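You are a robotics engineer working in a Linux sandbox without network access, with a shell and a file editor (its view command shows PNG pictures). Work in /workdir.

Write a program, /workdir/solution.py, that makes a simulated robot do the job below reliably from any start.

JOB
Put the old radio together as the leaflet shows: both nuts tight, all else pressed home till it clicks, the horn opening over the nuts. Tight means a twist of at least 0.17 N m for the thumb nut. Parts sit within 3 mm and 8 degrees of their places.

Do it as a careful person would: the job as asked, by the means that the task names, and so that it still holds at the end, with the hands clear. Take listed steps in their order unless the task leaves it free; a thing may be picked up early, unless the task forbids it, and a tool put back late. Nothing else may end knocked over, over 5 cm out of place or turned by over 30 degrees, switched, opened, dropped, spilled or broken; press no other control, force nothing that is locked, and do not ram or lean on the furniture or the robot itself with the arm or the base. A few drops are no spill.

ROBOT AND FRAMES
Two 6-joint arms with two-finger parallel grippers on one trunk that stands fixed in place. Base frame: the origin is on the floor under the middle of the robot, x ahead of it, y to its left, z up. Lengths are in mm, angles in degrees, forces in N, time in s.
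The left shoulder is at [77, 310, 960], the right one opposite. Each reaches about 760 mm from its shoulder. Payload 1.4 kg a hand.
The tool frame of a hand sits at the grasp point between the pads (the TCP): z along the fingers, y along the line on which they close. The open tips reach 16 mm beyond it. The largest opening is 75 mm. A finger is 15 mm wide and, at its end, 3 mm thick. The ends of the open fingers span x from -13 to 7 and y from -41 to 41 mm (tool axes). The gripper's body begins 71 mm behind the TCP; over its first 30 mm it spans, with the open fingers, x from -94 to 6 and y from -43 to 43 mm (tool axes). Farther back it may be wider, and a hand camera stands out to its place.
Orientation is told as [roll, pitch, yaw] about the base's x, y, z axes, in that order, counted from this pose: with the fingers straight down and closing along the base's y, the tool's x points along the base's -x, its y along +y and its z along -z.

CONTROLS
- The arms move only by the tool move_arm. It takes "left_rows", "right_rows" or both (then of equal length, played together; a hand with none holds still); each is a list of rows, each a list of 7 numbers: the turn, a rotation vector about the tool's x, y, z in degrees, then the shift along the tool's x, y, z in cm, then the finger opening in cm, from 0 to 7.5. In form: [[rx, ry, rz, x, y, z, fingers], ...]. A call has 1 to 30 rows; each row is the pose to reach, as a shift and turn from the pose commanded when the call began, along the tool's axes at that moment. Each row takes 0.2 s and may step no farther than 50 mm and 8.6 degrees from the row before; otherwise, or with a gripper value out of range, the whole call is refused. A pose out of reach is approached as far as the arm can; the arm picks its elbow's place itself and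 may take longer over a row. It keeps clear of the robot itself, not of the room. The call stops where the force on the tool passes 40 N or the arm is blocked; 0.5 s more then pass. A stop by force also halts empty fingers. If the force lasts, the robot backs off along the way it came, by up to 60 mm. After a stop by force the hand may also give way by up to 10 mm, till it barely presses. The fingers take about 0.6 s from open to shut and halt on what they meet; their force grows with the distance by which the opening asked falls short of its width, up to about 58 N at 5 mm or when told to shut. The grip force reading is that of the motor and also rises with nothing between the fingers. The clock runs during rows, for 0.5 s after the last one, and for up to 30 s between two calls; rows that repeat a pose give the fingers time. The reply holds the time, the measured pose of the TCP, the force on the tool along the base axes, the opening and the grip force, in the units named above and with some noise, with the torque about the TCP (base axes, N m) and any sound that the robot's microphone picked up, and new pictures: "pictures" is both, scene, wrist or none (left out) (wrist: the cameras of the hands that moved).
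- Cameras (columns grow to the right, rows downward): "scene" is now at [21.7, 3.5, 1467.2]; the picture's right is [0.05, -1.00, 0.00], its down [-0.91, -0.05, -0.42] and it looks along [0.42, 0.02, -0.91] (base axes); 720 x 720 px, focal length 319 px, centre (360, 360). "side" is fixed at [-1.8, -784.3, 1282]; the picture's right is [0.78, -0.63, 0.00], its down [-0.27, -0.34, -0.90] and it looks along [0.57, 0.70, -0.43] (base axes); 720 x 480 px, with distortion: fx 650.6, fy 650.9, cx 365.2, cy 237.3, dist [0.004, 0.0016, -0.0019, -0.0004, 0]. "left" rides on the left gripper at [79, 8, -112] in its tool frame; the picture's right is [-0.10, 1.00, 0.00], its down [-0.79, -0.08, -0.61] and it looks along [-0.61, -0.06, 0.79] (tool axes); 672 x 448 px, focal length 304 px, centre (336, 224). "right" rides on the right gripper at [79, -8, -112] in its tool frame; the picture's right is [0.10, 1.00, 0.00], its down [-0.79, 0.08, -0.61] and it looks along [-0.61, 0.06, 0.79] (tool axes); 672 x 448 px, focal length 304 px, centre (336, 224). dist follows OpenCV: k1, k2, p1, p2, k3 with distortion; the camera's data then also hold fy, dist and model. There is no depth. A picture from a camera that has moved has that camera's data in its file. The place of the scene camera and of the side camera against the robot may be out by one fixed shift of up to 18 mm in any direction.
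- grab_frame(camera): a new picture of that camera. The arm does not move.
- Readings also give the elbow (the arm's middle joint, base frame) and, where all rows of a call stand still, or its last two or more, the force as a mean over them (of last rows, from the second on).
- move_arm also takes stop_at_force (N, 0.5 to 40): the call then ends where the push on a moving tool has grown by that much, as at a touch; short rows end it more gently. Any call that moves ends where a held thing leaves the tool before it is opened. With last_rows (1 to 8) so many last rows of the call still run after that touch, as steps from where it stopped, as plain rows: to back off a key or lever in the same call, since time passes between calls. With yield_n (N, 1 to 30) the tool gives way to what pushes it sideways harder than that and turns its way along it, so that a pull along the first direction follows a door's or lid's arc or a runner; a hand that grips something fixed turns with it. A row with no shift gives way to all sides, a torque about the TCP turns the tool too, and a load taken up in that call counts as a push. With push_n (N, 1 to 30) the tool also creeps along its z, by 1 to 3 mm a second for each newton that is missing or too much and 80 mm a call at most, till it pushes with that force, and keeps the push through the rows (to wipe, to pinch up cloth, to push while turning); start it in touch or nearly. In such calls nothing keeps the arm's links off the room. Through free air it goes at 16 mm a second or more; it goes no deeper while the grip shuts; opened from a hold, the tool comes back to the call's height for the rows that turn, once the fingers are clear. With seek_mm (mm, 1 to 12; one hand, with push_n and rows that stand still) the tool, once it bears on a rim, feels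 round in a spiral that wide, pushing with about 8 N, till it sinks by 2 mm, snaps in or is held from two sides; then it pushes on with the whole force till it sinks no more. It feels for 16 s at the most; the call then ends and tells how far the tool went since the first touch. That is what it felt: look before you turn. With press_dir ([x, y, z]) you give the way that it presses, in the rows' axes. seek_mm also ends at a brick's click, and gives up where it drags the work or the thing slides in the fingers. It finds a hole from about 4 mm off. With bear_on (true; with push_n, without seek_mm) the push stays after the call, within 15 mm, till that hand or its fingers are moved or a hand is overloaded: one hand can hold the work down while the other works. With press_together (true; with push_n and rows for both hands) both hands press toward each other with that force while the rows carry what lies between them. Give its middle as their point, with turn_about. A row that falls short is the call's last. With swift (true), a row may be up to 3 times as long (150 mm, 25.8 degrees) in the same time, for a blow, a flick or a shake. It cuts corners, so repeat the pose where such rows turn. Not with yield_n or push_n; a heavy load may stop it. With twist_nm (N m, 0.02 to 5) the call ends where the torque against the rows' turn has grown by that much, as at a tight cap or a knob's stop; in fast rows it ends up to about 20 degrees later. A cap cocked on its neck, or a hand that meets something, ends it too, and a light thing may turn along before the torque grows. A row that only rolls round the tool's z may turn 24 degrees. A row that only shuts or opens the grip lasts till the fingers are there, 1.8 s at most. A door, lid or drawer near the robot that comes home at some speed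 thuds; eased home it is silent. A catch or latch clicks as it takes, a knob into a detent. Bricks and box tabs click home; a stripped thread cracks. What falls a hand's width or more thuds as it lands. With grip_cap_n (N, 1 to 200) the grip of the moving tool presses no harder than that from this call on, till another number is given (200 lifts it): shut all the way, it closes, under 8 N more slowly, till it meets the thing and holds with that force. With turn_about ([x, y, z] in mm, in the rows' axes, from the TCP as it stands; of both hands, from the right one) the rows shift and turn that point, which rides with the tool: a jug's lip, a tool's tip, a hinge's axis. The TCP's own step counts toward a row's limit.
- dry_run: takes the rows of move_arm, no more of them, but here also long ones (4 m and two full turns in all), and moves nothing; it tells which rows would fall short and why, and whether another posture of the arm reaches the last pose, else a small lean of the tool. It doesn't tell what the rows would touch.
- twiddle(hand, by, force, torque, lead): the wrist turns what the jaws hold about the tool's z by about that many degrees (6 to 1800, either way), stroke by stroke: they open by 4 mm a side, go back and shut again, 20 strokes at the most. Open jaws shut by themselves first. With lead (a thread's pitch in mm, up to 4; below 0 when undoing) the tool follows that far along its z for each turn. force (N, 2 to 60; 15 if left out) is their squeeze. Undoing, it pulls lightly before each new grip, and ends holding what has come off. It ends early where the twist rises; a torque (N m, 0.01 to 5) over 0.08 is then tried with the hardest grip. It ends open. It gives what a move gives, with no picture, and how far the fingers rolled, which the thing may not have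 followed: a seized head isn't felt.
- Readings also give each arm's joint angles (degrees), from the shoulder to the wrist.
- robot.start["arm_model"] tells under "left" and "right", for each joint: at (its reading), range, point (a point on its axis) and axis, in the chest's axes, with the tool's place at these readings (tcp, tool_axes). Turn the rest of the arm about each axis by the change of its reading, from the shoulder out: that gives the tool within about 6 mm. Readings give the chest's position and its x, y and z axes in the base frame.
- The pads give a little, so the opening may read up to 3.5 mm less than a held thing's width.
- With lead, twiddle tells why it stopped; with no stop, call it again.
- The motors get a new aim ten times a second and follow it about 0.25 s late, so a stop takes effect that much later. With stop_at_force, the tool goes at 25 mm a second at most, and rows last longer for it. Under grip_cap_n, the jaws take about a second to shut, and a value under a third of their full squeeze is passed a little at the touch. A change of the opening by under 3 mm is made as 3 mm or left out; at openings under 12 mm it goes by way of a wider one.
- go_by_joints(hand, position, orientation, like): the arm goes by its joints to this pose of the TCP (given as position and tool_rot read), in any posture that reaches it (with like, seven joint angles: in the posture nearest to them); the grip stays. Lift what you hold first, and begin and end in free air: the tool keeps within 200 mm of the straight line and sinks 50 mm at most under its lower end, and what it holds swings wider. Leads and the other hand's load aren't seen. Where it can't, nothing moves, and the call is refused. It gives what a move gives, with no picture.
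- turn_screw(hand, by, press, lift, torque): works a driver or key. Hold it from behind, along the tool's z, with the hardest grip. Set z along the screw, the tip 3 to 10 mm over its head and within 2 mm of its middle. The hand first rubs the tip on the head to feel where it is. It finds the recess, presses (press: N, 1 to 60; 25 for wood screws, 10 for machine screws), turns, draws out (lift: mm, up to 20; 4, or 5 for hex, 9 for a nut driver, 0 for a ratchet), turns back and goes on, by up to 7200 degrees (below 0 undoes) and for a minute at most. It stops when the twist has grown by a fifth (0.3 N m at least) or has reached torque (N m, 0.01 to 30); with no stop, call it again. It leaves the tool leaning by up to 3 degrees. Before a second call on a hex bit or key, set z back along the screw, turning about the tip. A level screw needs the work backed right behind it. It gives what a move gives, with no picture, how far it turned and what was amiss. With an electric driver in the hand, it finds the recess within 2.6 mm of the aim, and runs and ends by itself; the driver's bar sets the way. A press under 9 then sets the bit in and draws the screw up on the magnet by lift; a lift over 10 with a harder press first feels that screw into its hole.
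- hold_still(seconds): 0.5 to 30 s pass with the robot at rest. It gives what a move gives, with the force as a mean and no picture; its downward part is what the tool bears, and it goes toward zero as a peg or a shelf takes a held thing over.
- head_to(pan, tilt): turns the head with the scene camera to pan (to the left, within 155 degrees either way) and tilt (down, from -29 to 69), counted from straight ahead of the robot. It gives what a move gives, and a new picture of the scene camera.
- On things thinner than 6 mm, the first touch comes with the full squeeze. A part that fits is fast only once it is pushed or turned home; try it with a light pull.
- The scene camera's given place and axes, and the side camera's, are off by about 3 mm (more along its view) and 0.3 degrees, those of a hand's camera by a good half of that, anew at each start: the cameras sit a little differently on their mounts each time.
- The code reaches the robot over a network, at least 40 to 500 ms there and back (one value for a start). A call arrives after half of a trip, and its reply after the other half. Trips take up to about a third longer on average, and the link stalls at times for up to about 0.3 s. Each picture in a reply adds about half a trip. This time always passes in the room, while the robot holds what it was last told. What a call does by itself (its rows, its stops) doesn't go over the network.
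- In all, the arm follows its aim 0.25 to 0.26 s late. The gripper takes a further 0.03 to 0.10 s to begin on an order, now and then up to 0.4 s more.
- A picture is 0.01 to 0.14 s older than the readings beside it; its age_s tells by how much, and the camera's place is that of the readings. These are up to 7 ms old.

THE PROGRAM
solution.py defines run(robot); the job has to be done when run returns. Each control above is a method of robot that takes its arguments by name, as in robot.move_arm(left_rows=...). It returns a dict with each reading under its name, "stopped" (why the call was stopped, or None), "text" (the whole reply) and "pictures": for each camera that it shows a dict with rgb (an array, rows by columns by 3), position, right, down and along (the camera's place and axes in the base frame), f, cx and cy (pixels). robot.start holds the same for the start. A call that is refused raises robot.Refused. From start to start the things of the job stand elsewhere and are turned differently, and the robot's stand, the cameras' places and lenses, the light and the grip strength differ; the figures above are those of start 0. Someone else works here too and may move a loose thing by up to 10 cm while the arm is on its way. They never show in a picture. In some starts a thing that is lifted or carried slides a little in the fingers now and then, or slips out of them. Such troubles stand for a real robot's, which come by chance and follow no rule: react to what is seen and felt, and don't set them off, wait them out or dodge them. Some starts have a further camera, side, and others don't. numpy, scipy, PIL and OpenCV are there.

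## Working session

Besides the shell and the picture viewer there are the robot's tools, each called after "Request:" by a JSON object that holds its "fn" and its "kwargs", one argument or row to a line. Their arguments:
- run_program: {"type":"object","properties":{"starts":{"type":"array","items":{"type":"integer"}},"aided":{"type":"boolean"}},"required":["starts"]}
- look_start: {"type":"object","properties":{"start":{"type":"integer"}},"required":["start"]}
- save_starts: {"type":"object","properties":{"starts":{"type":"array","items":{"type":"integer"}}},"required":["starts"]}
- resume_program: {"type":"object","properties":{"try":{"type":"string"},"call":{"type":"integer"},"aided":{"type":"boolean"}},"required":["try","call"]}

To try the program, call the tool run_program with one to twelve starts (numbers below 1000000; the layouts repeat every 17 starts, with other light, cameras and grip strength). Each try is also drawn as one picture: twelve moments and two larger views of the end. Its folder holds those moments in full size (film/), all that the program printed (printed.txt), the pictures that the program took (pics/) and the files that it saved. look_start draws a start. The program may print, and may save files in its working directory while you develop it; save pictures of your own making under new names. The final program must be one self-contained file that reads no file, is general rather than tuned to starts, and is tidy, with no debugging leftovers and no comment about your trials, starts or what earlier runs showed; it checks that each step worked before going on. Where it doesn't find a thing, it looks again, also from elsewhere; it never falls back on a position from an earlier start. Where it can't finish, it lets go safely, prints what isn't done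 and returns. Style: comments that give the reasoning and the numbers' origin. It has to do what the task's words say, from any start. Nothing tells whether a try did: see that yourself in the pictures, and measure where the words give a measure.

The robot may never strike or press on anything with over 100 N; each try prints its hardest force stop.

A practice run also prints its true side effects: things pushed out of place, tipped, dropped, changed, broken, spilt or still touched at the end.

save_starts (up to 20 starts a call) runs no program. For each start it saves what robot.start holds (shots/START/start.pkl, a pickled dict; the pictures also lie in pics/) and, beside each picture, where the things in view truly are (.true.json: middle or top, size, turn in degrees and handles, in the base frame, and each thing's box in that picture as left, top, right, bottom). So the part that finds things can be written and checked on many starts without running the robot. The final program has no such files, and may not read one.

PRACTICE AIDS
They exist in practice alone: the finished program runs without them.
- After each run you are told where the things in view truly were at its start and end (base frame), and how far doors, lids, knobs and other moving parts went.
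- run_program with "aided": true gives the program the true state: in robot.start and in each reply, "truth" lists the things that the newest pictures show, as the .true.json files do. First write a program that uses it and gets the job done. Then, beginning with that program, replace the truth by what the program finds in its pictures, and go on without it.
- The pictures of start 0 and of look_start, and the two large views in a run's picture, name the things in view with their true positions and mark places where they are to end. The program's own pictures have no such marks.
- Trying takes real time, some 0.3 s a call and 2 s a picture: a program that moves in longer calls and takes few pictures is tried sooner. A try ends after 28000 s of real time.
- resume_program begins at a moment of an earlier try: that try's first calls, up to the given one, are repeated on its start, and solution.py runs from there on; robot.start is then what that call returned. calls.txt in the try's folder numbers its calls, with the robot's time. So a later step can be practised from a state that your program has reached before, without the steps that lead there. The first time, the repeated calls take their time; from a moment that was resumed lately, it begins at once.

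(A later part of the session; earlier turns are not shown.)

View /workdir/v/a.png

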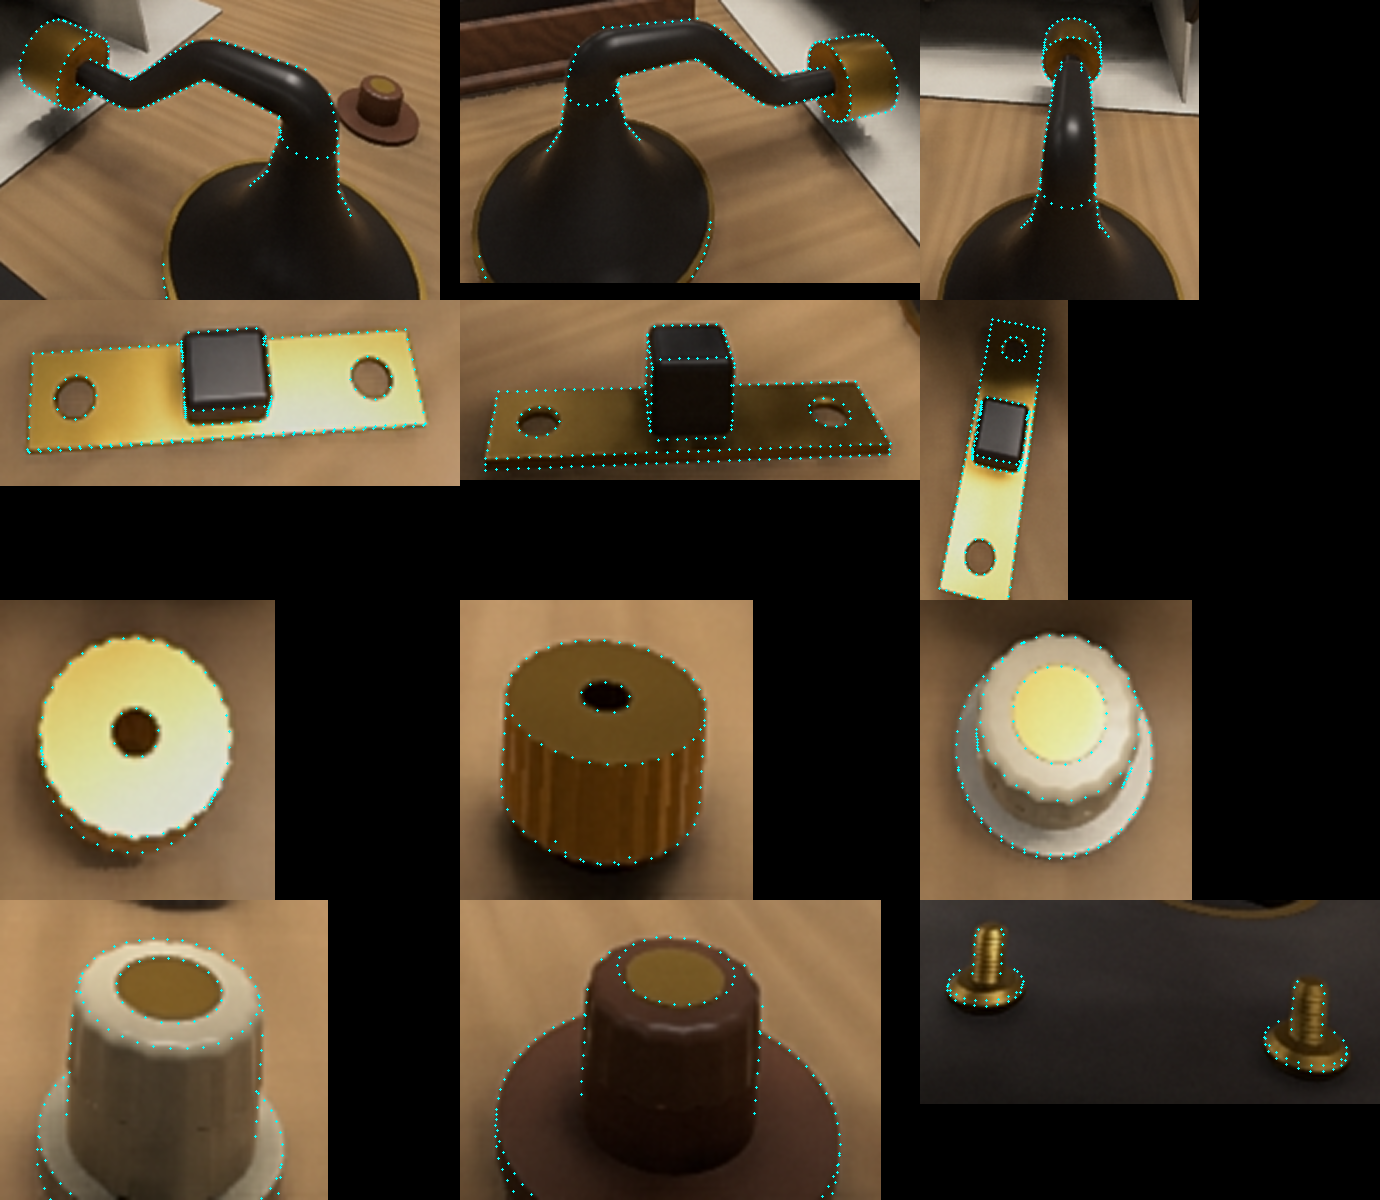

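```bash
cd /workdir && ls -la . src dev v runs | head -120 && cat src/a_geometry.py
```

```text
.:
total 48
drwxr-xr-x  9 agent agent 4096 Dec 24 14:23 .
drwxr-xr-x 22 root  root  4096 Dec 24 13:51 ..
drwxr-xr-x  2 agent agent 4096 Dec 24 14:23 dev
drwxr-xr-x  2 agent agent 4096 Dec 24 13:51 pics
drwxr-xr-x  8 agent agent 4096 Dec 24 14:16 runs
drwxr-xr-x 19 agent agent 4096 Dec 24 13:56 shots
-rw-r--r--  1 agent agent 6171 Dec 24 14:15 solution.py
drwxr-xr-x  2 agent agent 4096 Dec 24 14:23 src
drwxr-xr-x  3 agent agent 4096 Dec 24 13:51 start0
drwxr-xr-x  2 agent agent 4096 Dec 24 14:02 v

dev:
total 3332
drwxr-xr-x 2 agent agent    4096 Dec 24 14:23 .
drwxr-xr-x 9 agent agent    4096 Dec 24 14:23 ..
-rw-r--r-- 1 agent agent    1635 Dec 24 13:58 base.py
-rw-r--r-- 1 agent agent 3229172 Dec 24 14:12 cab.pkl
-rw-r--r-- 1 agent agent    5515 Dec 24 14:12 cabfit.py
-rw-r--r-- 1 agent agent    3669 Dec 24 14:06 ex2.py
-rw-r--r-- 1 agent agent     941 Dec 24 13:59 ex_common.py
-rw-r--r-- 1 agent agent     820 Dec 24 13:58 kin0.py
-rw-r--r-- 1 agent agent    2743 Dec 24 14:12 kinfit.py
-rw-r--r-- 1 agent agent     781 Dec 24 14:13 kinfit2.py
-rw-r--r-- 1 agent agent     976 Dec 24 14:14 kinfit3.py
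-rw-r--r-- 1 agent agent     805 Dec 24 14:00 mont.py
-rw-r--r-- 1 agent agent    1723 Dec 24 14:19 partviews.py
-rw-r--r-- 1 agent agent  108350 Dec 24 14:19 pv.pkl
-rw-r--r-- 1 agent agent     846 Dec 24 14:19 pvshow.py
-rw-r--r-- 1 agent agent    6824 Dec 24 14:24 shapefit.py
-rw-r--r-- 1 agent agent     571 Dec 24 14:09 tools.py

runs:
total 32
drwxr-xr-x 8 agent agent 4096 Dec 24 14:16 .
drwxr-xr-x 9 agent agent 4096 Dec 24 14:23 ..
drwxr-xr-x 4 agent agent 4096 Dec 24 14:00 002_start16
drwxr-xr-x 4 agent agent 4096 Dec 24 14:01 003_start16
drwxr-xr-x 4 agent agent 4096 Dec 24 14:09 004_start10
drwxr-xr-x 4 agent agent 4096 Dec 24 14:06 004_start13
drwxr-xr-x 4 agent agent 4096 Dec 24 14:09 004_start15
drwxr-xr-x 4 agent agent 4096 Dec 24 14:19 005_start10

src:
total 20
drwxr-xr-x 2 agent agent  4096 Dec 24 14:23 .
drwxr-xr-x 9 agent agent  4096 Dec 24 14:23 ..
-rw-r--r-- 1 agent agent 11258 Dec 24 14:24 a_geometry.py

v:
total 8724
drwxr-xr-x 2 agent agent    4096 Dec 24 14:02 .
drwxr-xr-x 9 agent agent    4096 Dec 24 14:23 ..
-rw-r--r-- 1 agent agent 1115038 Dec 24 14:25 a.png
-rw-r--r-- 1 agent agent 2323739 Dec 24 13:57 all0.png
-rw-r--r-- 1 agent agent 2271401 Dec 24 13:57 all1.png
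-rw-r--r-- 1 agent agent 1834278 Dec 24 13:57 all2.png
-rw-r--r-- 1 agent agent 1371504 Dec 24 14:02 b.png
import itertools

import cv2
import numpy as np
from scipy import ndimage
from scipy.optimize import least_squares
from scipy.spatial.transform import Rotation

# ---------------------------------------------------------------------------------------------
# Poses. All are 4 x 4 matrices (or stacks of them), in mm and degrees.
# ---------------------------------------------------------------------------------------------

X, Y, Z = np.eye(3)


def unit(v):
    return v / (np.linalg.norm(v, axis=-1, keepdims=True) + 1e-12)


def pose(rot=None, at=(0, 0, 0)):
    rot, at = np.eye(3) if rot is None else np.asarray(rot), np.asarray(at, float)
    T = np.zeros(np.broadcast_shapes(rot.shape[:-2], at.shape[:-1]) + (4, 4))
    T[..., :3, :3], T[..., :3, 3], T[..., 3, 3] = rot, at, 1
    return T


def shift(v):
    return pose(at=v)


def turn(axis, degrees=1.0, about=(0, 0, 0)):
    """A turn by the rotation vector axis * degrees that leaves the point `about` in place."""
    vector = np.radians(np.asarray(degrees, float)[..., None] * axis)
    rot = Rotation.from_rotvec(vector.reshape(-1, 3)).as_matrix().reshape(vector.shape + (3,))
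    return pose(rot, about - rot @ np.asarray(about, float))


def turn_of(T):
    rot = T[..., :3, :3]
    vector = Rotation.from_matrix(rot.reshape(-1, 3, 3)).as_rotvec(degrees=True)
    return vector.reshape(rot.shape[:-1])


def inv(T):
    back = np.swapaxes(T[..., :3, :3], -1, -2)
    return pose(back, -(back @ T[..., :3, 3:])[..., 0])


def carry(T, points):
    """Points (n x 3, or one point) given in the frame T, in T's parent frame."""
    points = np.asarray(points, float)
    if points.ndim == 1:
        return T[..., :3, :3] @ points + T[..., :3, 3]
    return points @ np.swapaxes(T[..., :3, :3], -1, -2) + T[..., None, :3, 3]


def swing(a, b, about=(0, 0, 0)):
    """The shortest turn that takes direction a to direction b."""
    axis = np.cross(a, b)
    return turn(unit(axis), np.degrees(np.arctan2(np.linalg.norm(axis), a @ b)), about)


def angle(a, b):
    return np.degrees(np.arccos(np.clip((unit(a) * unit(b)).sum(-1), -1, 1)))


def line(A, B, step=8.0, turn_step=4.0):
    """Poses on the straight way from A (left out) to B."""
    way, vector = B[:3, 3] - A[:3, 3], turn_of(B @ inv(A))
    n = int(np.ceil(max(np.linalg.norm(way) / step, np.linalg.norm(vector) / turn_step, 1e-6)))
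    share = np.arange(1, n + 1) / n
    return pose(turn(vector, share)[:, :3, :3] @ A[:3, :3], A[:3, 3] + share[:, None] * way)


def grid(*axes):
    return np.array(list(itertools.product(*axes)), float)


def spaced(low, high, step):
    return np.linspace(low, high, int(np.ceil((high - low) / step)) + 1)


# ---------------------------------------------------------------------------------------------
# Shapes. One description of a thing serves to find it in pictures and to keep clear of it.
# ---------------------------------------------------------------------------------------------

WOOD, BRASS, BLACK, CHROME, RED, GREEN, BLUE, BROWN, CREAM, WHITE = range(10)


class Shape:
    """A union of lathed solids, blocks and pipes.

    skin:    surface points with their colours.
    hoops:   circles on curved faces (centre, axis, radius, radial and axial part of the
             normal), from which the outline for any viewpoint follows.
    creases: points on sharp or painted edges (point, tangent, the normals on either side).
    """

    def __init__(self, fine=1.0):
        self.fine = fine
        self.skin, self.hoops, self.creases, self.solids = [], [], [], []

    def _circle(self, T, r, z, step):
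        a = np.linspace(0, 2 * np.pi, max(8, int(2 * np.pi * r / step)), endpoint=False)
        out = np.c_[np.cos(a), np.sin(a), 0 * a] @ T[:3, :3].T
        return T[:3, 3] + z * T[:3, 2] + r * out, out

    def _paint(self, points, colour):
        self.skin.append(np.c_[points, np.full(len(points), colour)])

    def circle(self, T, r, z, one=(0, 1), other=(0, 1)):
        points, out = self._circle(T, r, z, 2 * self.fine)
        normals = [n[0] * out + n[1] * T[:3, 2] for n in (one, other)]
        self.creases.append(np.hstack([points, np.cross(T[:3, 2], out), *normals]))
        return self

    def lathe(self, profile, T=pose()):
        """profile: (radius, height, colour of the face that begins there), anticlockwise."""
        corners = np.array([p[:2] for p in profile], float)
        sides = np.roll(corners, -1, 0) - corners
        normals = unit(np.c_[sides[:, 1], -sides[:, 0]])
        for i, (corner, side, normal) in enumerate(zip(corners, sides, normals)):
            if corner[0] == 0 and side[0] == 0:
                continue
            n = int(np.ceil(np.linalg.norm(side) / self.fine))
            for k, (r, z) in enumerate(corner + (np.arange(n)[:, None] + 0.5) / n * side):
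                self._paint(self._circle(T, r, z, self.fine)[0], profile[i][2])
                if normal[0] > 0.05 and k % 2 == 0:
                    self.hoops.append([np.r_[T[:3, 3] + z * T[:3, 2], T[:3, 2], r, normal]])
            before = normals[i - 1]
            sharp = before[0] * normal[1] - before[1] * normal[0] > 0.8
            if corner[0] > 0 and (sharp or profile[i][2] != profile[i - 1][2]):
                self.circle(T, *corner, before, normal)

        def distance(points):
            p = carry(inv(T), points)
            p = np.c_[np.hypot(p[:, 0], p[:, 1]), p[:, 2]]
            near, inside = np.full(len(p), np.inf), np.zeros(len(p), bool)
            for corner, side in zip(corners, sides):
                if corner[0] == 0 and side[0] == 0:
                    continue
                d = p - corner
                along = np.clip(d @ side / (side @ side), 0, 1)
                near = np.minimum(near, np.hypot(*(d - along[:, None] * side).T))
                if side[1]:
                    share = d[:, 1] / side[1]
                    level = (d[:, 1] >= 0) != (d[:, 1] >= side[1])
                    inside ^= level & (d[:, 0] < share * side[0])
            return np.where(inside, -near, near)

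        self.solids.append(distance)
        return self

    def block(self, low, high, colour, rounded=0.0):
        low, high = np.array(low, float), np.array(high, float)
        for k, side in itertools.product(range(3), (low, high)):
            self._paint(grid(*[[side[i]] if i == k else spaced(low[i], high[i], self.fine)
                               for i in range(3)]), colour)
        low, high = low + rounded, high - rounded
        for k, a, b in itertools.product(range(3), (-1, 1), (-1, 1)):
            tangent, one, other = np.roll(np.eye(3), -k, 0) * [[1], [a], [b]]
            half = (high - low) / 2
            points = (low + high) / 2 + (one + other) * half
            points = points + spaced(-half[k], half[k], 2 * self.fine)[:, None] * tangent
            store, rest = ((self.hoops, [tangent, (rounded, 1, 0)]) if rounded
                           else (self.creases, [tangent, one, other]))
            store.append(np.c_[points, np.tile(np.ravel(rest), (len(points), 1))])

        def distance(points):
            d = np.maximum(low - points, points - high)
            return np.linalg.norm(np.maximum(d, 0), axis=1) + np.minimum(d.max(1), 0) - rounded

        self.solids.append(distance)
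        return self

    def pipe(self, knots, colour):
        """knots: (x, y, z, radius) along its middle line."""
        knots, balls = np.array(knots, float), []
        for a, b in zip(knots, knots[1:]):
            length, axis = np.linalg.norm(b[:3] - a[:3]), unit(b[:3] - a[:3])
            for k, along in enumerate(spaced(0, length, self.fine)):
                ball = a + (b - a) * along / length
                self._paint(self._circle(shift(ball[:3]) @ swing(Z, axis), ball[3], 0,
                                         self.fine)[0], colour)
                if k % 2 == 0:
                    balls.append(ball)
                    self.hoops.append([np.r_[ball[:3], axis, ball[3], 1, (a[3] - b[3]) / length]])

        def distance(points):
            near = np.full(len(points), np.inf)
            for ball in balls:
                near = np.minimum(near, np.linalg.norm(points - ball[:3], axis=1) - ball[3])
            return near

        self.solids.append(distance)
        return self

    def done(self):
        skin = np.vstack(self.skin)
        skin = skin[self.distance(skin[:, :3]) > -0.3]
        self.points, self.colours = skin[:, :3], skin[:, 3].astype(int)
        self.hoops = np.vstack(self.hoops or [np.zeros((0, 9))])
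        self.creases = np.vstack(self.creases or [np.zeros((0, 12))])
        self.low, self.high = self.points.min(0), self.points.max(0)
        self.middle = (self.low + self.high) / 2
        self.radius = np.linalg.norm(self.points - self.middle, axis=1).max()
        cells = np.floor(self.points / (6 * self.fine))
        self.sparse = self.points[np.unique(cells, axis=0, return_index=True)[1]]
        self.table = None
        return self

    def distance(self, points):
        return np.min([solid(points) for solid in self.solids], 0)

    def quick_distance(self, points):
        """The same from a table that reaches 24 mm round the shape; farther out a lower bound."""
        step, origin = 1.5 * self.fine, self.low - 24
        if self.table is None:
            axes = [np.arange(a, b + 24 + step, step) for a, b in zip(origin, self.high)]
            cells = np.stack(np.meshgrid(*axes, indexing="ij"), -1)
            self.table = self.distance(cells.reshape(-1, 3)).reshape(cells.shape[:3])
        index = (points - origin) / step
        inside = np.clip(index, 0, np.array(self.table.shape) - 1)
        near = ndimage.map_coordinates(self.table, inside.T, order=1)
        beyond = np.linalg.norm(index - inside, axis=1) * step
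        return np.where(beyond > 0, np.hypot(near, beyond), near)

    def edges(self, eye):
        """The edge points seen from `eye`, each with the normal of its plane through the eye."""
        centre, axis, (r, radial, axial) = self.hoops[:, :3], self.hoops[:, 3:6], self.hoops[:, 6:].T
        up = ((eye - centre) * axis).sum(1)
        level = eye - centre - up[:, None] * axis
        cos = (r - axial * up / radial) / (np.linalg.norm(level, axis=1) + 1e-9)
        some, sin = np.abs(cos) < 1, np.sqrt(np.clip(1 - cos ** 2, 0, 1))
        points, normals = [], []
        for side in (-1, 1):
            out = cos[:, None] * unit(level) + side * sin[:, None] * np.cross(axis, unit(level))
            points.append((centre + r[:, None] * out)[some])
            normals.append((radial[:, None] * out + axial[:, None] * axis)[some])
        point, tangent, one, other = np.split(self.creases, 4, 1)
        ray = unit(eye - point)
        facing = np.maximum((ray * one).sum(1), (ray * other).sum(1)) > 0.03
        points.append(point[facing])
        normals.append(np.cross(tangent, ray)[facing])
        points, normals = np.vstack(points), np.vstack(normals)
        depths = np.r_[0, np.geomspace(1.5, 2 * self.radius, 12)]
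        rays = points[:, None] + depths[:, None] * unit(eye - points)[:, None]
        seen = self.quick_distance(rays.reshape(-1, 3)).reshape(len(points), -1).min(1) > -0.45
        return points[seen], normals[seen]
```

```bash
cd /workdir && cat dev/base.py dev/ex2.py dev/tools.py dev/mont.py
```

```text
import numpy as np, cv2, pickle, time
from scipy.spatial.transform import Rotation as Ro
np.set_printoptions(precision=1,suppress=True,linewidth=160)
DOWN=np.diag([-1.,1,-1])
def rv(v): return Ro.from_rotvec(np.radians(np.asarray(v,float))).as_matrix()
def vr(R): return np.degrees(Ro.from_matrix(R).as_rotvec())
def from_rpy(a): return Ro.from_euler('xyz',a,degrees=True).as_matrix()@DOWN
def to_rpy(R): return Ro.from_matrix(R@DOWN).as_euler('xyz',degrees=True)
def unit(v): v=np.asarray(v,float); return v/np.linalg.norm(v)
SIDE={'left':1,'right':-1}
FORE=np.hypot(245,60); FA=np.degrees(np.arctan2(60,245))
def ik(hand,p,R):
    s=SIDE[hand]
    W=p-R@np.array([44,0,166.3])-np.array([60,300*s,960])
    az=np.arctan2(W[1],W[0]); r=np.array([np.cos(az),np.sin(az),0]); n=np.array([-r[1],r[0],0])
    z=R[:,2]; u=z-n*(z@n); u=u/np.linalg.norm(u)
    j6=np.degrees(np.arcsin(z@n))
    hp=np.degrees(np.arctan2(-u[2],u@r))
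    a=np.array([W@r-20,W[2]])-74*np.array([u@r,u[2]])
    d=np.linalg.norm(a)
    c=(d*d-264**2-FORE**2)/(2*264*FORE)
    if abs(c)>1: return None,d
    bend=np.degrees(np.arccos(c))
    j2=np.degrees(np.arctan2(a[0],a[1])-np.arctan2(FORE*np.sin(np.radians(bend)),264+FORE*c))
    j4=bend+FA
    j5=hp-j2-(j4-90)
    ax6=np.cross(u,n)
    x0=-ax6; y0=np.cross(z,x0)
    x0=x0 if True else x0
    j7=np.degrees(np.arctan2(R[:,0]@y0,R[:,0]@x0))
    return np.array([np.degrees(az),j2,j4,j5,j6,j7]),d
if __name__=='__main__':
    for i in (0,3):
        s=pickle.load(open(f'shots/{i}/start.pkl','rb'))
        for h in SIDE: print(ik(h,np.array(s[h+'_position']),from_rpy(s[h+'_tool_rot'])),s[h+'_joint angles'])
CAMP={'left':np.array([79,8,-112.]),'right':np.array([79,-8,-112.])}
LO=np.array([-100,-80,16,-86,-80,-114]);HI=np.array([100,115,170,86,80,114])
def Rx(a): return rv([a,0,0])
def Ry(a): return rv([0,a,0])
def Rz(a): return rv([0,0,a])
def fk(hand,q):
    R=Rz(q[0]);p=np.array([60,300*SIDE[hand],960.])+R@[20,0,0]
    R=R@Ry(q[1]);p=p+R@[0,0,264]
    R=R@Ry(q[2]-90);p=p+R@[245,0,60]
    R=R@Ry(q[3]-90);p=p+R@[0,0,-74]
    R=R@Rx(q[4])@DOWN@Rz(q[5])
    return p+R@[44,0,166.3],R
def readq(r,hand):
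    a=r[hand+'_joint angles'];s=SIDE[hand]
    return np.array([-s*a[0],a[1],a[3],a[4],s*(a[5]-90),-s*a[6]])
LOG=[]
def log(r,tag,**kw):
    n=len(LOG);d={k:v for k,v in r.items() if k not in('pictures','text')};d['tag']=tag;d.update(kw);d['pics']={}
    for c,p in (r.get('pictures') or {}).items():
        cv2.imwrite(f'm{n:03d}_{c}.png',p['rgb'][:,:,::-1]);d['pics'][c]={k:v for k,v in p.items() if k!='rgb'};d['pics'][c]['file']=f'm{n:03d}_{c}.png'
    LOG.append(d);pickle.dump(LOG,open('log.pkl','wb'))
class Arm:
    def __init__(s,robot,hand):
        s.r=robot;s.h=hand;s.last=robot.start
        s.cp,s.cR=s.pose(); s.gap=s.last[hand+'_finger_gap']
    def pose(s):
        return np.array(s.last[s.h+'_position'],float),from_rpy(s.last[s.h+'_tool_rot'])
    def goq(s,q,gap=None,hold=1,tag='',**kw):
        if gap is not None: s.gap=gap
        q0=ik(s.h,s.cp,s.cR)[0]
        for n in range(1,30):
            P=[fk(s.h,q0+(q-q0)*k/n) for k in range(n+1)]
            if all(np.linalg.norm(a[0]-b[0])<45 and np.linalg.norm(vr(a[1].T@b[1]))<8.3 for a,b in zip(P,P[1:])): break
        rows=[list(vr(s.cR.T@R))+list(s.cR.T@(p-s.cp)/10)+[s.gap/10] for p,R in P[1:]+[P[-1]]*hold]
        s.last=s.r.move_arm(**{s.h+'_rows':rows},**kw)
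        s.cp,s.cR=P[-1]
        log(s.last,tag,hand=s.h,qc=q,q0=q0)
        if s.last['stopped']: print('STOP',s.last['stopped'])
        return s.last
    def go(s,p,R,**kw): return s.goq(ik(s.h,np.array(p,float),R)[0],**kw)
def sample_views(hand,rng,cab,n):
    out=[]
    while len(out)<n:
        R=Rz(rng.uniform(-110,110))@Ry(-rng.uniform(-30,50))@Rx(rng.uniform(-25,25))@DOWN
        d=R@np.array([-np.sin(np.radians(22)),0,np.cos(np.radians(22))])
        if d[2]>-0.45: continue
        tgt=np.array([cab[0],cab[1]+rng.uniform(-80,80),800])
        c=tgt-d*rng.uniform(220,360);p=c-R@CAMP[hand]
        q=ik(hand,p,R)[0]
        if q is None or (q<LO).any() or (q>HI).any() or p[2]<890 or c[2]<930 or p[0]>cab[0]+20 or p[0]<250: continue
        if (p-R@[60,0,90])[2]<930 or (p-R@[44,0,166])[0]>cab[0]+10: continue
        out.append(q)
    o=[out.pop(0)]
    while out: o.append(out.pop(int(np.argmin([np.abs(a-o[-1]).max() for a in out]))))
    return o
def run(robot):
    t0=time.time()
    log(robot.start,'start')
    cab=[t for t in robot.start['truth'] if t['name']=='radio cabinet'][0]['centre']
    A={h:Arm(robot,h) for h in SIDE}
    park={h:np.array([55*SIDE[h],0,90,80,0,0.]) for h in SIDE}
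    for h in A: A[h].goq(park[h])
    log(robot.head_to(pan=0,tilt=56),'head')
    rng=np.random.default_rng(int(cab[1])+1000)
    for h in A:
        for g in (75,37,0,75): A[h].goq(park[h],gap=g,hold=4,pictures='wrist' if g<75 else 'none',tag='gap')
        A[h].goq(np.array([0,0,90,80,0,0.]))
        V=sample_views(h,rng,cab,22)
        for i,q in enumerate(V):
            A[h].goq(q,pictures='both' if i%4==0 else 'wrist',tag='view')
            if i%7==3:
                for sg in (1,-1):
                    A[h].goq(q+sg*np.array([3,-2,-2*0+2,3,3,3.]));A[h].goq(q,pictures='wrist',tag='again')
        A[h].goq(np.array([0,0,90,80,0,0.]))
        A[h].goq(park[h])
    print('real',time.time()-t0)
import sys,glob,pickle,cv2,numpy as np
sys.path.insert(0,'/workdir/dev')
def loadlog(d):
    L=pickle.load(open(d+'/log.pkl','rb'))
    for e in L:
        for c,p in e['pics'].items(): p['path']=d+'/'+p['file']
    return L
def rgb(p): return cv2.imread(p['path'])[:,:,::-1].copy()
def camRt(p):
    R=np.array([p['right'],p['down'],p['along']]).T
    u,_,vt=np.linalg.svd(R)
    return u@vt,np.array(p['position'],float)
def proj(p,X,R=None,t=None):
    if R is None: R,t=camRt(p)
    Y=(np.asarray(X,float)-t)@R
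    return Y[...,:2]/Y[...,2:]*p['f']+[p['cx'],p['cy']]
import sys,cv2,numpy as np
# usage: mont.py out cols scale rot180 crop(x0,y0,x1,y1|-) files...
out,cols,sc,rot,crop=sys.argv[1],int(sys.argv[2]),float(sys.argv[3]),int(sys.argv[4]),sys.argv[5]
ims=[]
for f in sys.argv[6:]:
    im=cv2.imread(f)
    if crop!='-':
        x0,y0,x1,y1=map(int,crop.split(','));im=im[y0:y1,x0:x1]
    if rot: im=im[::-1,::-1]
    im=cv2.resize(im,None,fx=sc,fy=sc,interpolation=cv2.INTER_CUBIC if sc>1 else cv2.INTER_AREA)
    cv2.putText(im,f.split('/')[-1][:-4],(3,12),0,0.45,(0,255,255),1)
    ims.append(im)
H=max(i.shape[0] for i in ims);W=max(i.shape[1] for i in ims)
ims=[cv2.copyMakeBorder(i,0,H-i.shape[0],0,W-i.shape[1],0) for i in ims]
while len(ims)%cols: ims.append(ims[0]*0)
cv2.imwrite(out,np.vstack([np.hstack(ims[i:i+cols]) for i in range(0,len(ims),cols)]))
```

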